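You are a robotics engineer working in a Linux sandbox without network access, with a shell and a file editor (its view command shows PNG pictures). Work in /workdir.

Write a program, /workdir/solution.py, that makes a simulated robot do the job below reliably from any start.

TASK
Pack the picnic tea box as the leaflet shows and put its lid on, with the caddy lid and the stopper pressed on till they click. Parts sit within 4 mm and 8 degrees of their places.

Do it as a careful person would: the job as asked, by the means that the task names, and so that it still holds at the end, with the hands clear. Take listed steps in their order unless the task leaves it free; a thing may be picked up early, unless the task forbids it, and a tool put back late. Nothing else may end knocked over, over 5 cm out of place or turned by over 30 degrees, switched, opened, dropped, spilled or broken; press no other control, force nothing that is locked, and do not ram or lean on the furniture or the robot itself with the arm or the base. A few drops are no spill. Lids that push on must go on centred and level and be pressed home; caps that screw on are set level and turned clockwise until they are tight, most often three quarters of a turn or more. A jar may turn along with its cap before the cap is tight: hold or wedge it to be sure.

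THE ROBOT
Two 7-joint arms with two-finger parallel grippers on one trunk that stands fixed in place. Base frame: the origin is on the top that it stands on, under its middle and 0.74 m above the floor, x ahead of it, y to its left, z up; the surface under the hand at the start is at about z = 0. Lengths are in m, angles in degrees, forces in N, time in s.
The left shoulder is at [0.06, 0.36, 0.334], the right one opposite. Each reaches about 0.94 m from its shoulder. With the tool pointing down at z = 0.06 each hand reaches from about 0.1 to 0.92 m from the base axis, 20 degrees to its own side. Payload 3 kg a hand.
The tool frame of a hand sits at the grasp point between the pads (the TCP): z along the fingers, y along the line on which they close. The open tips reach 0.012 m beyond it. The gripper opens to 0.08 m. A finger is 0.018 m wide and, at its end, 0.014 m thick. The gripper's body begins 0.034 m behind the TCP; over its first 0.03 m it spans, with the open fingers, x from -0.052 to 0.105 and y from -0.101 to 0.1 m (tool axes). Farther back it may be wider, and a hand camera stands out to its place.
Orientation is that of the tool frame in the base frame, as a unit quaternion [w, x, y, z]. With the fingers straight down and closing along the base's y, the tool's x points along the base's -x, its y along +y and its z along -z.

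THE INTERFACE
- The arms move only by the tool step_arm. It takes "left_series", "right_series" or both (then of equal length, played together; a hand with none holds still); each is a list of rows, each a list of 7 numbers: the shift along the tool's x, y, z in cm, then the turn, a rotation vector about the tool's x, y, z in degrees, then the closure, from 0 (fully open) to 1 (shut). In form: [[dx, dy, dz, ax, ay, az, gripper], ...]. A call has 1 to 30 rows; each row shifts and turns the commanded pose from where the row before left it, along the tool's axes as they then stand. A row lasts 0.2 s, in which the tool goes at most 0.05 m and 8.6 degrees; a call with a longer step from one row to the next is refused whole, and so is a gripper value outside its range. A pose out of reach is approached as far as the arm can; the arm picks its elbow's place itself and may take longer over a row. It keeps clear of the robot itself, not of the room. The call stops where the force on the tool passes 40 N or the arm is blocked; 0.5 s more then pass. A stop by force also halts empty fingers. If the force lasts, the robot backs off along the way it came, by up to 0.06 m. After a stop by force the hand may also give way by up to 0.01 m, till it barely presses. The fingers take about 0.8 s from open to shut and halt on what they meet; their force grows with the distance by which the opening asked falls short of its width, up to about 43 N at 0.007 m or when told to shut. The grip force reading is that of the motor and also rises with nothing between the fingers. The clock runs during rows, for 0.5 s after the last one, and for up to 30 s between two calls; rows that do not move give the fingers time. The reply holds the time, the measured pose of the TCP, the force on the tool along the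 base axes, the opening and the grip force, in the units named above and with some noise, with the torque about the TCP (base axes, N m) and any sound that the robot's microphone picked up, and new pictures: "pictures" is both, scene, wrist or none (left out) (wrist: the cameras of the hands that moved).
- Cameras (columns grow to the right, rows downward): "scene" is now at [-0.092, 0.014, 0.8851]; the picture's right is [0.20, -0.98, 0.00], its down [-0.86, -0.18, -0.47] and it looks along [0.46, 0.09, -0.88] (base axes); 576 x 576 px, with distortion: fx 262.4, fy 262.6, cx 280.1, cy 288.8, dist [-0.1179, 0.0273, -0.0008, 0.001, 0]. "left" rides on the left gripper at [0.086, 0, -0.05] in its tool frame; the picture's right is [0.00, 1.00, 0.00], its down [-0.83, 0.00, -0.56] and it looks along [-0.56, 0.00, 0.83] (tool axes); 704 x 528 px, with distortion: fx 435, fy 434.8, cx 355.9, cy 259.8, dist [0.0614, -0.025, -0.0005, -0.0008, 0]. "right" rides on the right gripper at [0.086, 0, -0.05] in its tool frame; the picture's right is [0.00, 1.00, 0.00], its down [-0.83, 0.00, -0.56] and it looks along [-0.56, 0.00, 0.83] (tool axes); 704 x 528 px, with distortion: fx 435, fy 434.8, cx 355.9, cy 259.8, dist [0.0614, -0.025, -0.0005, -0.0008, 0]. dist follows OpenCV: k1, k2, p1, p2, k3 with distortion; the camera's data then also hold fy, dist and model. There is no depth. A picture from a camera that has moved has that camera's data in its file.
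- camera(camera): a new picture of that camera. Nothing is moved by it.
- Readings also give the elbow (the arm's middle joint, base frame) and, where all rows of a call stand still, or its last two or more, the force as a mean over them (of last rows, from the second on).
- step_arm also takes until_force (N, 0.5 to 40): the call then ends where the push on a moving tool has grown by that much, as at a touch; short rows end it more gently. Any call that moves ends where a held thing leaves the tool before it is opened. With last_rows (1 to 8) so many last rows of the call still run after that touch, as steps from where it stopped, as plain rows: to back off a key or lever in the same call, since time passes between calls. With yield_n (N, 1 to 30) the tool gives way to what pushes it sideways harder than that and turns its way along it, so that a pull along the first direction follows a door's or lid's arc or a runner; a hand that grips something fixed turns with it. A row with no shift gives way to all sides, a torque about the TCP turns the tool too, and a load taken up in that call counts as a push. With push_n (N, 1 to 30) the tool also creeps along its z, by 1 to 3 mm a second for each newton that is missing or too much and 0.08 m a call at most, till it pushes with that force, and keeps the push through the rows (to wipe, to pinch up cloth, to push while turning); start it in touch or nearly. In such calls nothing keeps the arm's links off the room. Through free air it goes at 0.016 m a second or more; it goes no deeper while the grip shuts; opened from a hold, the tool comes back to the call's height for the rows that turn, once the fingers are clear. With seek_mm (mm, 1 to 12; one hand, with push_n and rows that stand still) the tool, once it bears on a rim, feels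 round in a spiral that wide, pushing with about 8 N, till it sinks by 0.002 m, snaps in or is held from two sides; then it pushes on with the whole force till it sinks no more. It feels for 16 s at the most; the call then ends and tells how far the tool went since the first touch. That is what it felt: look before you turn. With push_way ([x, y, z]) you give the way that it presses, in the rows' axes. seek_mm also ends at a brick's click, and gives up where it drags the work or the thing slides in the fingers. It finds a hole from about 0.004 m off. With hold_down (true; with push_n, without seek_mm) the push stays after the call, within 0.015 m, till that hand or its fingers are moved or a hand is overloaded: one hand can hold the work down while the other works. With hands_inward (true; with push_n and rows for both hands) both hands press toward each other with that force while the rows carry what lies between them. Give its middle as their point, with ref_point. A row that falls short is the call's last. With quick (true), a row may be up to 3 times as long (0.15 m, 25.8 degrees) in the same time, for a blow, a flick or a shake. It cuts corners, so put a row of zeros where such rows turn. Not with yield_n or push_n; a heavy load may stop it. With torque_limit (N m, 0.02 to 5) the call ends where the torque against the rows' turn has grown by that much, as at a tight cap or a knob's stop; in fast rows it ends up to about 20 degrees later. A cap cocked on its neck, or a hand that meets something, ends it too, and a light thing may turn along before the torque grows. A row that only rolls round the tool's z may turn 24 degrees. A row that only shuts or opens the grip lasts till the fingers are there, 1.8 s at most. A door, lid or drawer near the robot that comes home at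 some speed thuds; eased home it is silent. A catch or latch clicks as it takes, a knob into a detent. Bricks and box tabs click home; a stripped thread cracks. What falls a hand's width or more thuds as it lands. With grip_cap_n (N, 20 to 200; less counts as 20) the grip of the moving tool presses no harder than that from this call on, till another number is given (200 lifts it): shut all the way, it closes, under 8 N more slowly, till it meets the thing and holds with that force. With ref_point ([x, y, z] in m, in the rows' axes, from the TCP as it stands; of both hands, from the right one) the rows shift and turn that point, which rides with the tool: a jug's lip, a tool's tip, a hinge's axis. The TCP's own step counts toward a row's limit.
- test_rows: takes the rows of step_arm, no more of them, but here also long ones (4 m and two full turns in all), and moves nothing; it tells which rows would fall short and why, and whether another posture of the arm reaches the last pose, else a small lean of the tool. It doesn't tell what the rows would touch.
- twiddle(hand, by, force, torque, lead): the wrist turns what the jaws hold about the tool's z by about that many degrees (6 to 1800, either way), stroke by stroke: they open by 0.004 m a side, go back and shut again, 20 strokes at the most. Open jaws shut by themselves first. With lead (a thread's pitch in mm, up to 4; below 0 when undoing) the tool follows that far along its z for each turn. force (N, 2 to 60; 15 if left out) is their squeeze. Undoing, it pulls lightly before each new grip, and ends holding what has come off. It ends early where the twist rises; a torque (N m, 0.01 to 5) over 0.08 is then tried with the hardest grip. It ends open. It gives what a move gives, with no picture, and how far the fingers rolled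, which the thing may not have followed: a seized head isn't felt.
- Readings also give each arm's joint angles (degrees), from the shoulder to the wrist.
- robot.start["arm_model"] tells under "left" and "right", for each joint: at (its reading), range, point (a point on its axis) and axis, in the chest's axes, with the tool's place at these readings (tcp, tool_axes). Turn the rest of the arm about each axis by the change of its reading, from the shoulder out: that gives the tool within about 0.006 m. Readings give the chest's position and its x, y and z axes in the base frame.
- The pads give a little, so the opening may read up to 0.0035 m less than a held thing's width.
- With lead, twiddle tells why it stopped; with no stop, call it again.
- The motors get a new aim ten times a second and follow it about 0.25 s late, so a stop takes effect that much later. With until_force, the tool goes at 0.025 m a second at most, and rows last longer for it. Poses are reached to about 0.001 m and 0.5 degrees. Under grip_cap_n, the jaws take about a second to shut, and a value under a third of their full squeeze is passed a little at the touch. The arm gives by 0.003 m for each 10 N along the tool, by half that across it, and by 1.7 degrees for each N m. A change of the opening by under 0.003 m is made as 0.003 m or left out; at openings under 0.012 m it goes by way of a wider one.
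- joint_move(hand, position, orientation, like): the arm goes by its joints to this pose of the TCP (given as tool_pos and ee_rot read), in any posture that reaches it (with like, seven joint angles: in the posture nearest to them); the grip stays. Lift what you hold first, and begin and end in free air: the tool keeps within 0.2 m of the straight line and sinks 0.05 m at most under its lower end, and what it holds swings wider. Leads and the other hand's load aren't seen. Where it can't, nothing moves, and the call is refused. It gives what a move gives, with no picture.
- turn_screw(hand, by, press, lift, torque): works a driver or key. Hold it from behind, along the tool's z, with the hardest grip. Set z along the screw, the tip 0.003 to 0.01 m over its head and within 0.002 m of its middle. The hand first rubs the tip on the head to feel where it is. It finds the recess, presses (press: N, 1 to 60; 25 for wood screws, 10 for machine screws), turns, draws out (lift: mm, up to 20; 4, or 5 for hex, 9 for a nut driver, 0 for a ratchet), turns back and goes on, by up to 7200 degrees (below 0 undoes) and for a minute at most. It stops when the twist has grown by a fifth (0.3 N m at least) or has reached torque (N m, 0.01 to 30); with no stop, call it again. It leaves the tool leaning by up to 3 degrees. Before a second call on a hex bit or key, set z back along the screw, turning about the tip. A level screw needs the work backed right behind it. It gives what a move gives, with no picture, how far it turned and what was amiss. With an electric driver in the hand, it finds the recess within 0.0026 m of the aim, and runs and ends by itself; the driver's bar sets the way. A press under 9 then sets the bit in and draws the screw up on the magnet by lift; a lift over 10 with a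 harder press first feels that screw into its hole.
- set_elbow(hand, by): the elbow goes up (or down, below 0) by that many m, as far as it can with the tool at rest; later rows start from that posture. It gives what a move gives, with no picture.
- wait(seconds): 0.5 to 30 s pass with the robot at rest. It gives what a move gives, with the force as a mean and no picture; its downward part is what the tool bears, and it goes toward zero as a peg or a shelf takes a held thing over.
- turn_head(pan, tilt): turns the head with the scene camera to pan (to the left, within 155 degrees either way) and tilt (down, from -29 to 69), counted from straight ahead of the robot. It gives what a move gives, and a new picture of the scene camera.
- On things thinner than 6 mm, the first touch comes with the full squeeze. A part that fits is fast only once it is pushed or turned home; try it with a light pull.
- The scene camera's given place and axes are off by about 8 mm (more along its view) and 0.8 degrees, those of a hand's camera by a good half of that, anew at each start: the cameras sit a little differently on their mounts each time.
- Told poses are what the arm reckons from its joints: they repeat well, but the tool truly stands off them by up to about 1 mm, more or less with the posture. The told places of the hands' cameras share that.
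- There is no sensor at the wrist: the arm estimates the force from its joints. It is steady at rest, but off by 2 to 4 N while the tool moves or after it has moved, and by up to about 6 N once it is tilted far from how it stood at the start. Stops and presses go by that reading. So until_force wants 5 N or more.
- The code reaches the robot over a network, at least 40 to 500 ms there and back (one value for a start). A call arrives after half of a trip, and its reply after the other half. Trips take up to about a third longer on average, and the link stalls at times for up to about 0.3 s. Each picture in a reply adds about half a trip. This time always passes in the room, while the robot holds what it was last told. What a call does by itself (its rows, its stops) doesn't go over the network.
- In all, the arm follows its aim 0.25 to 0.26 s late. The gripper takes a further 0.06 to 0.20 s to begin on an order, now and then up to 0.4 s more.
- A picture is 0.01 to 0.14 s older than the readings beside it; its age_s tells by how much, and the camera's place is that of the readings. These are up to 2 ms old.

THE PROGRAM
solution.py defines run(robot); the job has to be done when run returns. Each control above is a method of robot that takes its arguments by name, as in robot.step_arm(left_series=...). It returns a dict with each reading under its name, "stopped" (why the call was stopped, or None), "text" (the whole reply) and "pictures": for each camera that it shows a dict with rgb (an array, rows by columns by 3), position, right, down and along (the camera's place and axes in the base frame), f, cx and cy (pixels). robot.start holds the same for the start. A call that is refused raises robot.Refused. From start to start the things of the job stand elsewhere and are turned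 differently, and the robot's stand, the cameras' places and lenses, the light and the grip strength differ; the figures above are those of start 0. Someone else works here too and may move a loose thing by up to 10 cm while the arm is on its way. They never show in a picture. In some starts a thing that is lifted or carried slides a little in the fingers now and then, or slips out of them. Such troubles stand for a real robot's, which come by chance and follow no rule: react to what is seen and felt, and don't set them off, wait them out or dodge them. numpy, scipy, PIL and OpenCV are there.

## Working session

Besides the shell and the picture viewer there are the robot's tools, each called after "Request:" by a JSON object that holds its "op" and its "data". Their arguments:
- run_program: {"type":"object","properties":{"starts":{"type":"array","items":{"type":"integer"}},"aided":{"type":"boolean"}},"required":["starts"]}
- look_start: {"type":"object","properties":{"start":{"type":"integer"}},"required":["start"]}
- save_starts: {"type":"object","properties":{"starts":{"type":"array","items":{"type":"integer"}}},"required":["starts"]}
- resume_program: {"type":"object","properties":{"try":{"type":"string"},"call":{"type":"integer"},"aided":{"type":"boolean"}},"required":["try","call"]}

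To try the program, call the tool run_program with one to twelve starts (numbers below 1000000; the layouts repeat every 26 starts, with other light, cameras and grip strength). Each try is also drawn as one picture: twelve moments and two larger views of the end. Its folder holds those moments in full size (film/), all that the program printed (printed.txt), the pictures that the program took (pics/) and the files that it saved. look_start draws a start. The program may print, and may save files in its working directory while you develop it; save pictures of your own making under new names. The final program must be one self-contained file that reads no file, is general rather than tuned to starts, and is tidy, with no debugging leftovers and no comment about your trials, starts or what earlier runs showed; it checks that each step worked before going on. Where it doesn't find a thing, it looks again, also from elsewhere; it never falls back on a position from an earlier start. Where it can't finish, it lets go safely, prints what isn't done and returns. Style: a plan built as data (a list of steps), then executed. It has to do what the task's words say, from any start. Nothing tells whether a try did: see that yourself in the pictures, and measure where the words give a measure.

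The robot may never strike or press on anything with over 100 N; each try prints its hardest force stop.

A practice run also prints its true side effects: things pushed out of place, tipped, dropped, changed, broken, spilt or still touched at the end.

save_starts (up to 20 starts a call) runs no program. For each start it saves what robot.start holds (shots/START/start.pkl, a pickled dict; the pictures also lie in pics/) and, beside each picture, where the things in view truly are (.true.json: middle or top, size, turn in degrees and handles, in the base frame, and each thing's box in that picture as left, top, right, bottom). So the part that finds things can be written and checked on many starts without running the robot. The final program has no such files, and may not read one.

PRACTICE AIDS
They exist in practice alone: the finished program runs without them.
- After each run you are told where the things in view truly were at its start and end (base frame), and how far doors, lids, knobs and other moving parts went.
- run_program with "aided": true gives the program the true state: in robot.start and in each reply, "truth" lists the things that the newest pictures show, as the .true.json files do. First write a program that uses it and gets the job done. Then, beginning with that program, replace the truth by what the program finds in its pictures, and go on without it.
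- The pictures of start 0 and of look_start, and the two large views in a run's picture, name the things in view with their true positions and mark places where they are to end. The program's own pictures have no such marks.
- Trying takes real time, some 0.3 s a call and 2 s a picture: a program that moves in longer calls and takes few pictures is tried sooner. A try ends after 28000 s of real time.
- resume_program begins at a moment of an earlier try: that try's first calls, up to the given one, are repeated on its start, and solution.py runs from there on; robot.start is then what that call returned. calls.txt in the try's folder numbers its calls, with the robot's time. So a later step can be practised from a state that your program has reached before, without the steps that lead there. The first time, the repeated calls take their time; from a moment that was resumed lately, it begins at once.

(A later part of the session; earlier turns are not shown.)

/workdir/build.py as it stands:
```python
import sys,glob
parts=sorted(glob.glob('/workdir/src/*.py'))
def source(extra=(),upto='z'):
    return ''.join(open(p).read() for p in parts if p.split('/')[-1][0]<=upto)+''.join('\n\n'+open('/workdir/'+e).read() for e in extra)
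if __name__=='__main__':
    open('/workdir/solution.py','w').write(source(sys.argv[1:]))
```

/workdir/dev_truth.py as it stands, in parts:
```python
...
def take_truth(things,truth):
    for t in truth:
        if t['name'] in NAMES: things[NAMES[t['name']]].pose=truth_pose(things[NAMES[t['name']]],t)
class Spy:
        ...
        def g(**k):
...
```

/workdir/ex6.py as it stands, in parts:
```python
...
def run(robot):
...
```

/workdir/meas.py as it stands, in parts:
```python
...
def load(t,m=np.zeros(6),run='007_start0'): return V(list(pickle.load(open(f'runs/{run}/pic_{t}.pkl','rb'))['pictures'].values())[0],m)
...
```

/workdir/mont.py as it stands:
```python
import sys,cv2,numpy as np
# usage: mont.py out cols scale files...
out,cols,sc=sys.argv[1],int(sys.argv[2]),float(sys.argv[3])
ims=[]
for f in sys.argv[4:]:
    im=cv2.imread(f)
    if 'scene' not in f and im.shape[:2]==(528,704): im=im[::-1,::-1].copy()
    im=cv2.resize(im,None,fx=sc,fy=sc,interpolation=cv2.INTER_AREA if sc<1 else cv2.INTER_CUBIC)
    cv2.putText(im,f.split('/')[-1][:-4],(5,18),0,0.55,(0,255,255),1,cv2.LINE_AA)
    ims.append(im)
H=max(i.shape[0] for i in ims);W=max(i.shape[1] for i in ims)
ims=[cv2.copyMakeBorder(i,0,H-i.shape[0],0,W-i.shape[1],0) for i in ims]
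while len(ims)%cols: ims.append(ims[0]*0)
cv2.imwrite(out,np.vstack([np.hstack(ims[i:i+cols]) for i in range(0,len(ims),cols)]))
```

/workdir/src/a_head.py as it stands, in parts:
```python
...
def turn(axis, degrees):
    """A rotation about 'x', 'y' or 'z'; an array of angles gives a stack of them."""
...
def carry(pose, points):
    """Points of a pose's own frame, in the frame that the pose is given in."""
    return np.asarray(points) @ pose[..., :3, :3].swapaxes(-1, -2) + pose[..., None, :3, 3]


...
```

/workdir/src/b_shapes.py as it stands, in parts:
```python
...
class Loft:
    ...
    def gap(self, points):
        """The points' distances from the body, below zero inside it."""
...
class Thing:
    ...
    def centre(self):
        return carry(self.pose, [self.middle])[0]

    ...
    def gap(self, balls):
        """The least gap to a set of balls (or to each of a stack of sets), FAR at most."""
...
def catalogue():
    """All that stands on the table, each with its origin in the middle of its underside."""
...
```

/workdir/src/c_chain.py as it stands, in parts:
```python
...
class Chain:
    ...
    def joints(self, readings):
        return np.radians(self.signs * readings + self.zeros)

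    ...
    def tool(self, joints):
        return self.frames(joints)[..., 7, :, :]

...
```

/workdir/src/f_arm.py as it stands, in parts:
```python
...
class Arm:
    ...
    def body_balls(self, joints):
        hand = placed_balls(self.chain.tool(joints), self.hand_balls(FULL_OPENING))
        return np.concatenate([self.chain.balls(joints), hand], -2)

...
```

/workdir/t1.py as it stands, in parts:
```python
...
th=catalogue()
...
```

```bash
cd /workdir && cat > t2.py <<'EOF'
from t1 import *
idx=pickle.load(open('runs/009_start20/index.pkl','rb'))
for e in idx[::-1]: take_truth(th,e['truth'])
print([t for t in idx[0]['truth'] if 'leaf' in t['name']],th['leaflet'].centre)
mv=pickle.load(open('runs/009_start20/moves.pkl','rb'))
for k in (26,27,36,37):
    m=mv[k]; a=arms[m[1]['hand']]; q0=a.chain.joints(np.array(m[2][a.name])); q1=a.chain.joints(np.array(m[3]))
    path=np.linspace(q0,q1,12); b=a.body_balls(path); g=th['leaflet'].gap(b[:,:,None])
    print(k)
    for i in range(12): 
        j=g[i].argmin()
        if g[i,j]<0.05: print('  ',a.chain.tool(path[i])[:3,3],j,b[i,j],round(g[i,j],3))
for r in ('008_start1','008_start4','008_start8','009_start21'):
    print(r,[l.split()[:3] for l in open(f'runs/{r}/log.txt') if not l.startswith('low')][9:])
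EOF
python t2.py; python - <<'EOF'
import pickle
idx=pickle.load(open('/workdir/runs/009_start20/index.pkl','rb'))
print([e['tag'] for e in idx])
EOF
ls runs/009_start20/pics/*.png | tr '\n' ' '; python mont.py tmp/a.png 2 1 d7/tray_side.png runs/009_start20/film/$(ls runs/009_start20/film | sed -n 12p)
```

```text
[] [ 0.641 -0.1    0.132]
26
   [0.626 0.162 0.256] 41 [0.72  0.154 0.298 0.008] 0.046
27
   [0.626 0.162 0.256] 41 [0.72  0.154 0.298 0.008] 0.046
   [0.61  0.112 0.248] 41 [0.704 0.104 0.29  0.008] 0.032
   [0.589 0.064 0.241] 41 [0.683 0.055 0.283 0.008] 0.044
36
   [0.684 0.222 0.263] 27 [0.735 0.142 0.305 0.008] 0.032
37
   [0.684 0.222 0.263] 27 [0.735 0.142 0.305 0.008] 0.032
   [0.676 0.17  0.255] 86 [0.697 0.128 0.248 0.005] 0.022
   [0.663 0.119 0.247] 86 [0.683 0.076 0.24  0.005] 0.023
   [0.645 0.068 0.239] 86 [0.664 0.025 0.232 0.005] 0.034
   [0.623 0.019 0.231] 86 [ 0.64  -0.025  0.224  0.005] 0.048
008_start1 [['cal2', 'left', '2.9'], ['leaflet', 'right', '2.93'], ['bowl_high', 'left', '2.92'], ['caddy_high', 'right', '2.35'], ['caddy', 'lid_high', 'SETBACK'], ['tube_high', 'SETBACK', 'the'], ['whisk_high', 'left', '2.96'], ['flask_high', 'left', '2.99'], ['stopper_high', 'left', '2.99'], ['tray_high', 'right', '2.92'], ['scoop', 'case_high', 'right'], ['lid_high', 'right', '2.55']]
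008_start4 [['cal2', 'left', '2.9'], ['leaflet', 'right', '2.91'], ['bowl_high', 'left', '2.92'], ['caddy_high', 'right', '2.92'], ['caddy', 'lid_high', 'left'], ['tube_high', 'left', '2.68'], ['whisk_high', 'SETBACK', 'the'], ['flask_high', 'left', '2.98'], ['stopper_high', 'left', '2.99'], ['tray_high', 'left', '2.97'], ['scoop', 'case_high', 'left'], ['lid_high', 'SETBACK', 'the']]
008_start8 [['cal2', 'no', 'approach'], ['leaflet', 'left', '2.95'], ['bowl_high', 'left', '2.99'], ['caddy_high', 'left', '2.9'], ['caddy', 'lid_high', 'SETBACK'], ['tube_high', 'SETBACK', 'the'], ['whisk_high', 'right', '2.9'], ['flask_high', 'left', '2.92'], ['stopper_high', 'left', '2.97'], ['tray_high', 'left', '2.92'], ['scoop', 'case_high', 'right'], ['lid_high', 'left', '0.86']]
009_start21 [['cal2', 'left', '2.9'], ['leaflet', 'right', '2.94'], ['bowl_high', 'SETBACK', 'the'], ['caddy_high', 'right', '1.81'], ['caddy', 'lid_high', 'right'], ['tube_high', 'left', '2.62'], ['whisk_high', 'left', '2.98'], ['flask_high', 'right', '1.63'], ['stopper_high', 'right', '2.99'], ['tray_high', 'right', '2.96'], ['scoop', 'case_high', 'right'], ['lid_high', 'right', '2.95']]
['survey', 'survey', 'cal0', 'cal1', 'cal2', 'survey', 'survey', 'cal0', 'cal1', 'cal2', 'leaflet', 'bowl_high', 'caddy_high', 'tube_high', 'tube_low', 'whisk_high', 'whisk_low', 'stopper_high', 'stopper_low', 'tray_high', 'scoop case_high']
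runs/009_start20/pics/000_left.png runs/009_start20/pics/000_right.png runs/009_start20/pics/000_scene.png runs/009_start20/pics/006_right.png runs/009_start20/pics/010_right.png runs/009_start20/pics/015_right.png runs/009_start20/pics/018_right.png runs/009_start20/pics/022_right.png runs/009_start20/pics/031_left.png runs/009_start20/pics/035_left.png runs/009_start20/pics/038_left.png runs/009_start20/pics/042_left.png runs/009_start20/pics/046_left.png runs/009_start20/pics/055_right.png runs/009_start20/pics/066_left.png runs/009_start20/pics/075_right.png runs/009_start20/pics/085_left.png runs/009_start20/pics/088_left.png runs/009_start20/pics/093_left.png runs/009_start20/pics/096_left.png runs/009_start20/pics/114_right.png runs/009_start20/pics/117_right.png runs/009_start20/pics/125_left.png runs/009_start20/pics/129_left.png 
```

View /workdir/tmp/a.png

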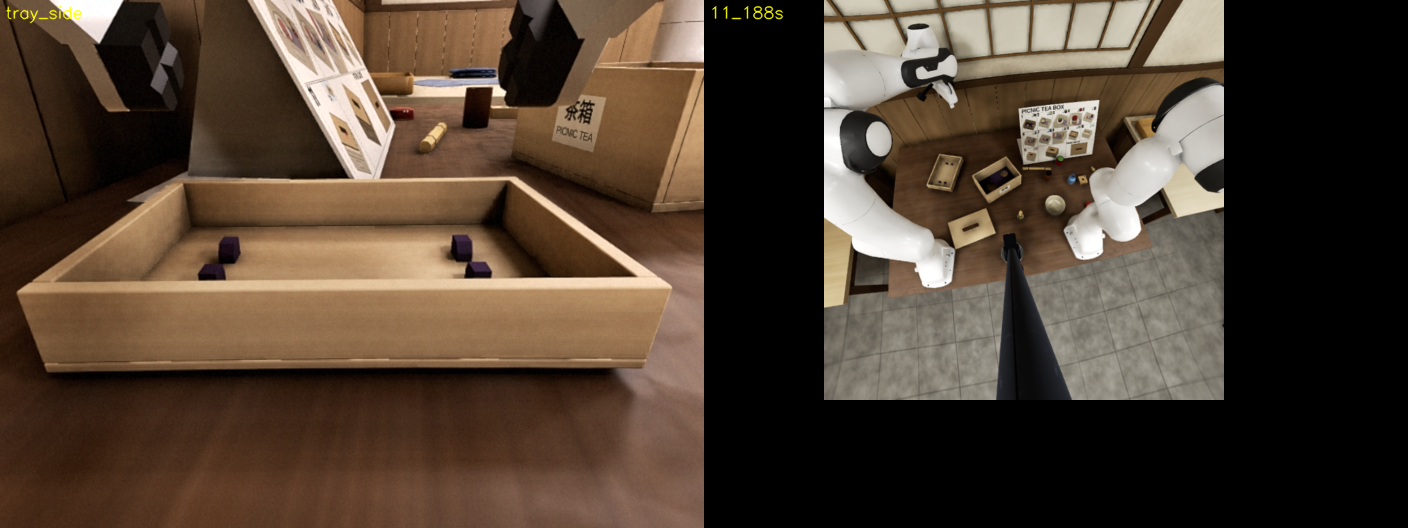

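```bash
cd /workdir && cat > t2.py <<'EOF'
from t1 import *
mv=pickle.load(open('runs/009_start20/moves.pkl','rb'))
m=mv[-1]; print(m[2]['left'],np.round(m[1]['like'],1),m[3]); q=L.chain.joints(np.array(m[3])); b=L.body_balls(q); j=(b[:,0]+b[:,3]).argmax(); print(L.chain.tool(q)[:3,3],j,b[j])
print(np.round((np.array(m[3])-m[2]['left'])/(np.array(m[1]['like'])-m[2]['left']),2))
import json
for r in sorted(glob.glob('runs/009_*')):
    idx=pickle.load(open(r+'/index.pkl','rb'))
    for e in idx[::-1]: take_truth(th,e['truth'])
    out=[]
    for k,m in enumerate(pickle.load(open(r+'/moves.pkl','rb'))):
        if m[3] is None: continue
        a=arms[m[1]['hand']]; q0=a.chain.joints(np.array(m[2][a.name])); q1=a.chain.joints(np.array(m[3]))
        path=np.linspace(q0,q1,30); b=a.body_balls(path); g=th['leaflet'].gap(b); xm=(b[...,0]+b[...,3]).max()
        if g.min()<0.04 or xm>th['leaflet'].centre[0]+0.1: out.append((k,round(g.min()*1000),int(g.argmin()),round((xm-th['leaflet'].centre[0])*1000)))
    print(r,out)
EOF
python t2.py; python t1.py runs/009_start21 | tail -9
```

```text
[54.9, 25.1, 2.7, 90.1, -1.5, 64.8, -42.8] [  7.1  13.4   1.1 100.   -0.7  66.6 -43. ] [14.3, 14.6, 2.2, 99.5, -0.7, 65.8, -43.1]
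[0.667 0.183 0.331] 63 [0.745 0.216 0.409 0.02 ]
[0.85 0.9  0.32 0.95 0.97 0.56 1.22]
runs/009_start12 []
runs/009_start13 []
runs/009_start14 []
runs/009_start15 [(48, 30, 20, 22)]
runs/009_start16 []
runs/009_start17 []
runs/009_start18 [(61, 24, 18, 92)]
runs/009_start19 [(40, 35, 29, 59), (41, 35, 0, 61)]
runs/009_start20 [(26, 46, 29, 111), (27, 30, 2, 90), (36, 32, 29, 118), (37, 19, 4, 109), (54, 33, 29, 23), (55, 33, 1, 23), (57, 50, 0, 124)]
runs/009_start21 [(15, 50, 0, 118), (16, 50, 0, 120), (39, 29, 11, 28), (40, 22, 11, 74)]
runs/009_start22 [(28, 27, 29, 83), (29, 26, 2, 83)]
runs/009_start23 []
21 35 l [-42 -10  -2 120   0  70 -39] [-90 -10   0 120   0  70 -39] [0.06 0.86 0.4 ] 2.9s err2 oth 0.534 0.524 0.524 (-88) leaf 0.050 xmax 0.48 dev 0.04
21 36 r [-88 -10  -2 120   0  70  17] [-46 -19   0 164   0  55   0] [ 0.25 -0.56  0.17] 2.8s err2 oth 0.525 0.509 0.509 (-88) leaf 0.050 xmax 0.36 dev 0.06
21 37 r [-44 -19  -1 164  -1  56   0] [-25  -4   0 151   0  33  20] [ 0.45 -0.54  0.17] 1.9s err2 oth 0.510 0.510 0.521 (-88) leaf 0.050 xmax 0.53 dev 0.01
21 38 r [-26  -4   1 151   1  33  19] [ 12  13   0 126   0  41  -7] [ 0.6  -0.25  0.18] 2.7s err0 oth 0.522 0.499 0.499 (-88) leaf 0.043 xmax 0.66 dev 0.03
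21 39 r [ 11  13   1 126   0  41  -7] [ 49  30   0 102   0  49 -33] [0.49 0.14 0.17] 1.9s err2 oth 0.500 0.222 0.222 (-87) leaf 0.028 xmax 0.68 dev 0.04
21 40 r [ 48  30   2 102  -1  49 -32] [-21   2   0 123   0  55  -9] [ 0.57 -0.55  0.29] 3.9s err3 oth 0.223 0.223 0.518 (-87) leaf 0.021 xmax 0.73 dev 0.12
21 41 r [-17   2  -3 123   0  55  -8] [-21  13   0 128   0  39  -9] [ 0.57 -0.55  0.17] 1.2s err4 oth 0.517 0.517 0.518 (-87) leaf 0.050 xmax 0.63 dev 0.00
21 42 r [-17  13  -3 128   1  39  -9] [ 29   7  -2 137   1  36  -8] [ 0.51 -0.13  0.17] 2.7s err0 oth 0.517 0.414 0.414 (-87) leaf 0.050 xmax 0.64 dev 0.05
21 43 r [ 28   7  -1 137   1  36  -8] [ 74   0   0 146   0  34  -7] [0.18 0.08 0.17] 2.2s err12 oth 0.414 0.177 0.177 (-87) leaf 0.050 xmax 0.58 dev 0.04
```

```bash
cd /workdir && cat > data.py <<'EOF'
import pickle,glob,cv2,numpy as np,json
def load(run):
    idx=pickle.load(open(run+'/index.pkl','rb')); files=sorted(f for f in glob.glob(run+'/pics/*.png') if '/000_' not in f)
    assert len(idx)==len(files)
    for e,f in zip(idx,files): e['file']=f
    return idx
def rgb(e): return cv2.imread(e['file'])[...,::-1].copy()
RUNS=sorted(glob.glob('/workdir/runs/00[89]_start*'),key=lambda r:int(r.split('start')[1]))
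EOF
cat > t2.py <<'EOF'
import build; exec(build.source(['dev_truth.py']))
from data import *
th=catalogue(); ims=[]
for r in RUNS:
    for e in load(r):
        if e['tag']=='leaflet':
            take_truth(th,e['truth']); s=e['shot']; P=th['leaflet'].pose@turn('x',63)
            a,b=np.meshgrid(np.linspace(-.21,.21,480),np.linspace(.262,.075,214)); X=carry(P,np.stack([a,b,0*a],-1).reshape(-1,3))
            Y=(X-s['position'])@np.stack([s['right'],s['down'],s['along']],1)
            uv=cv2.projectPoints(Y,np.zeros(3),np.zeros(3),np.array([[s['f'],0,s['cx']],[0,s['fy'],s['cy']],[0,0,1]]),s['dist'])[0].reshape(214,480,2).astype(np.float32)
            ims.append(cv2.remap(cv2.imread(e['file']),uv[...,0],uv[...,1],cv2.INTER_CUBIC))
print(len(ims))
cv2.imwrite('tmp/a.png',np.vstack([np.hstack(ims[i:i+4]) for i in range(0,24,4)]))
EOF
python t2.py
```

```text
24
```

View /workdir/tmp/a.png

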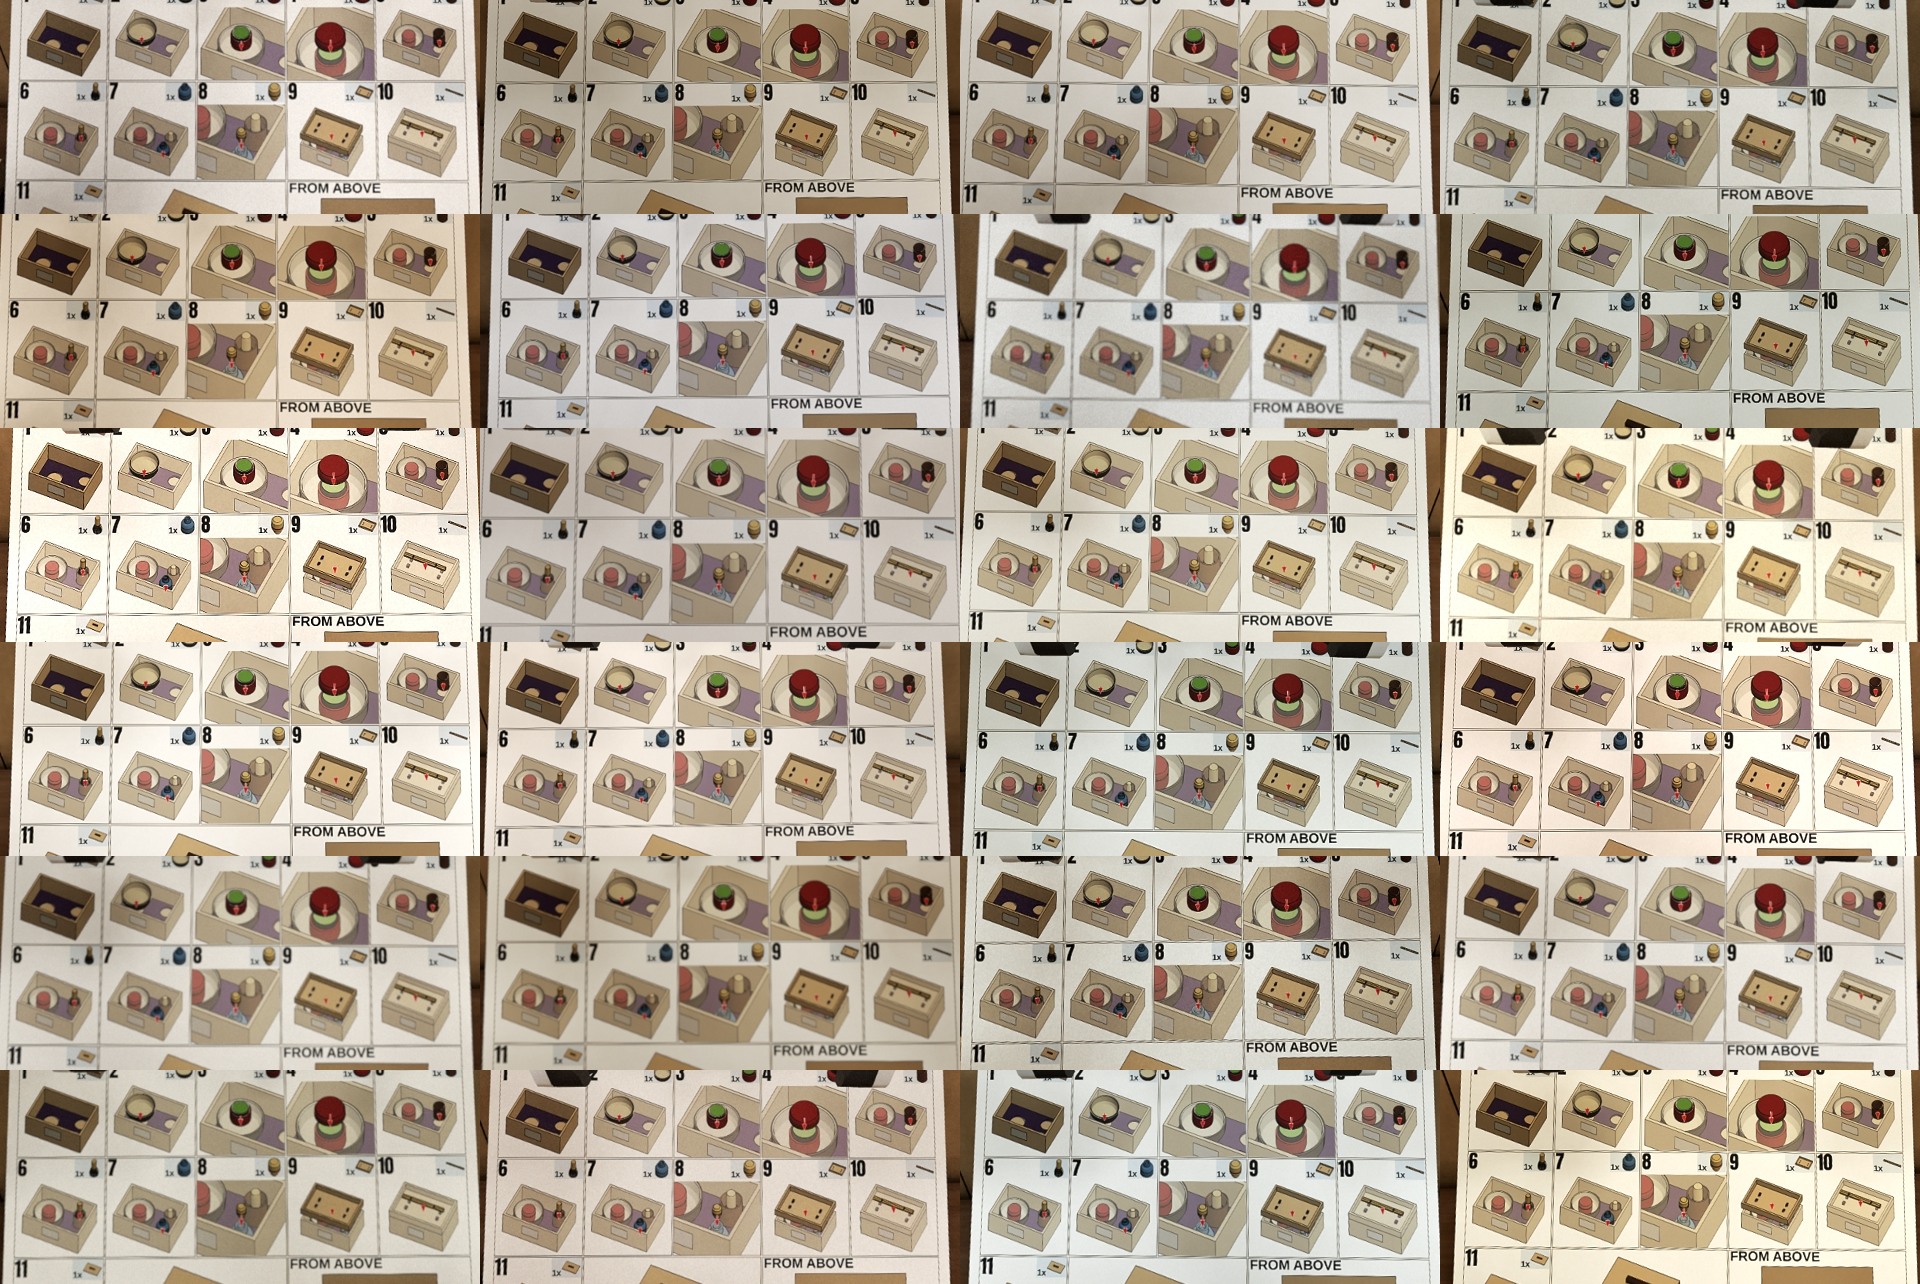

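```bash
cd /workdir && python - <<'EOF'
from data import *
import subprocess
fs=[]
for i in (4,6,8,11,13,17,19,23):
    s=[e['file'] for e in load(RUNS[i]) if e['tag']=='survey']; fs+=[s[2],s[3],s[1],s[0]]
subprocess.run(['python','mont.py','tmp/a.png','4','0.6']+fs[:16]); subprocess.run(['python','mont.py','tmp/b.png','4','0.6']+fs[16:])
EOF
```

```text
(no output)
```

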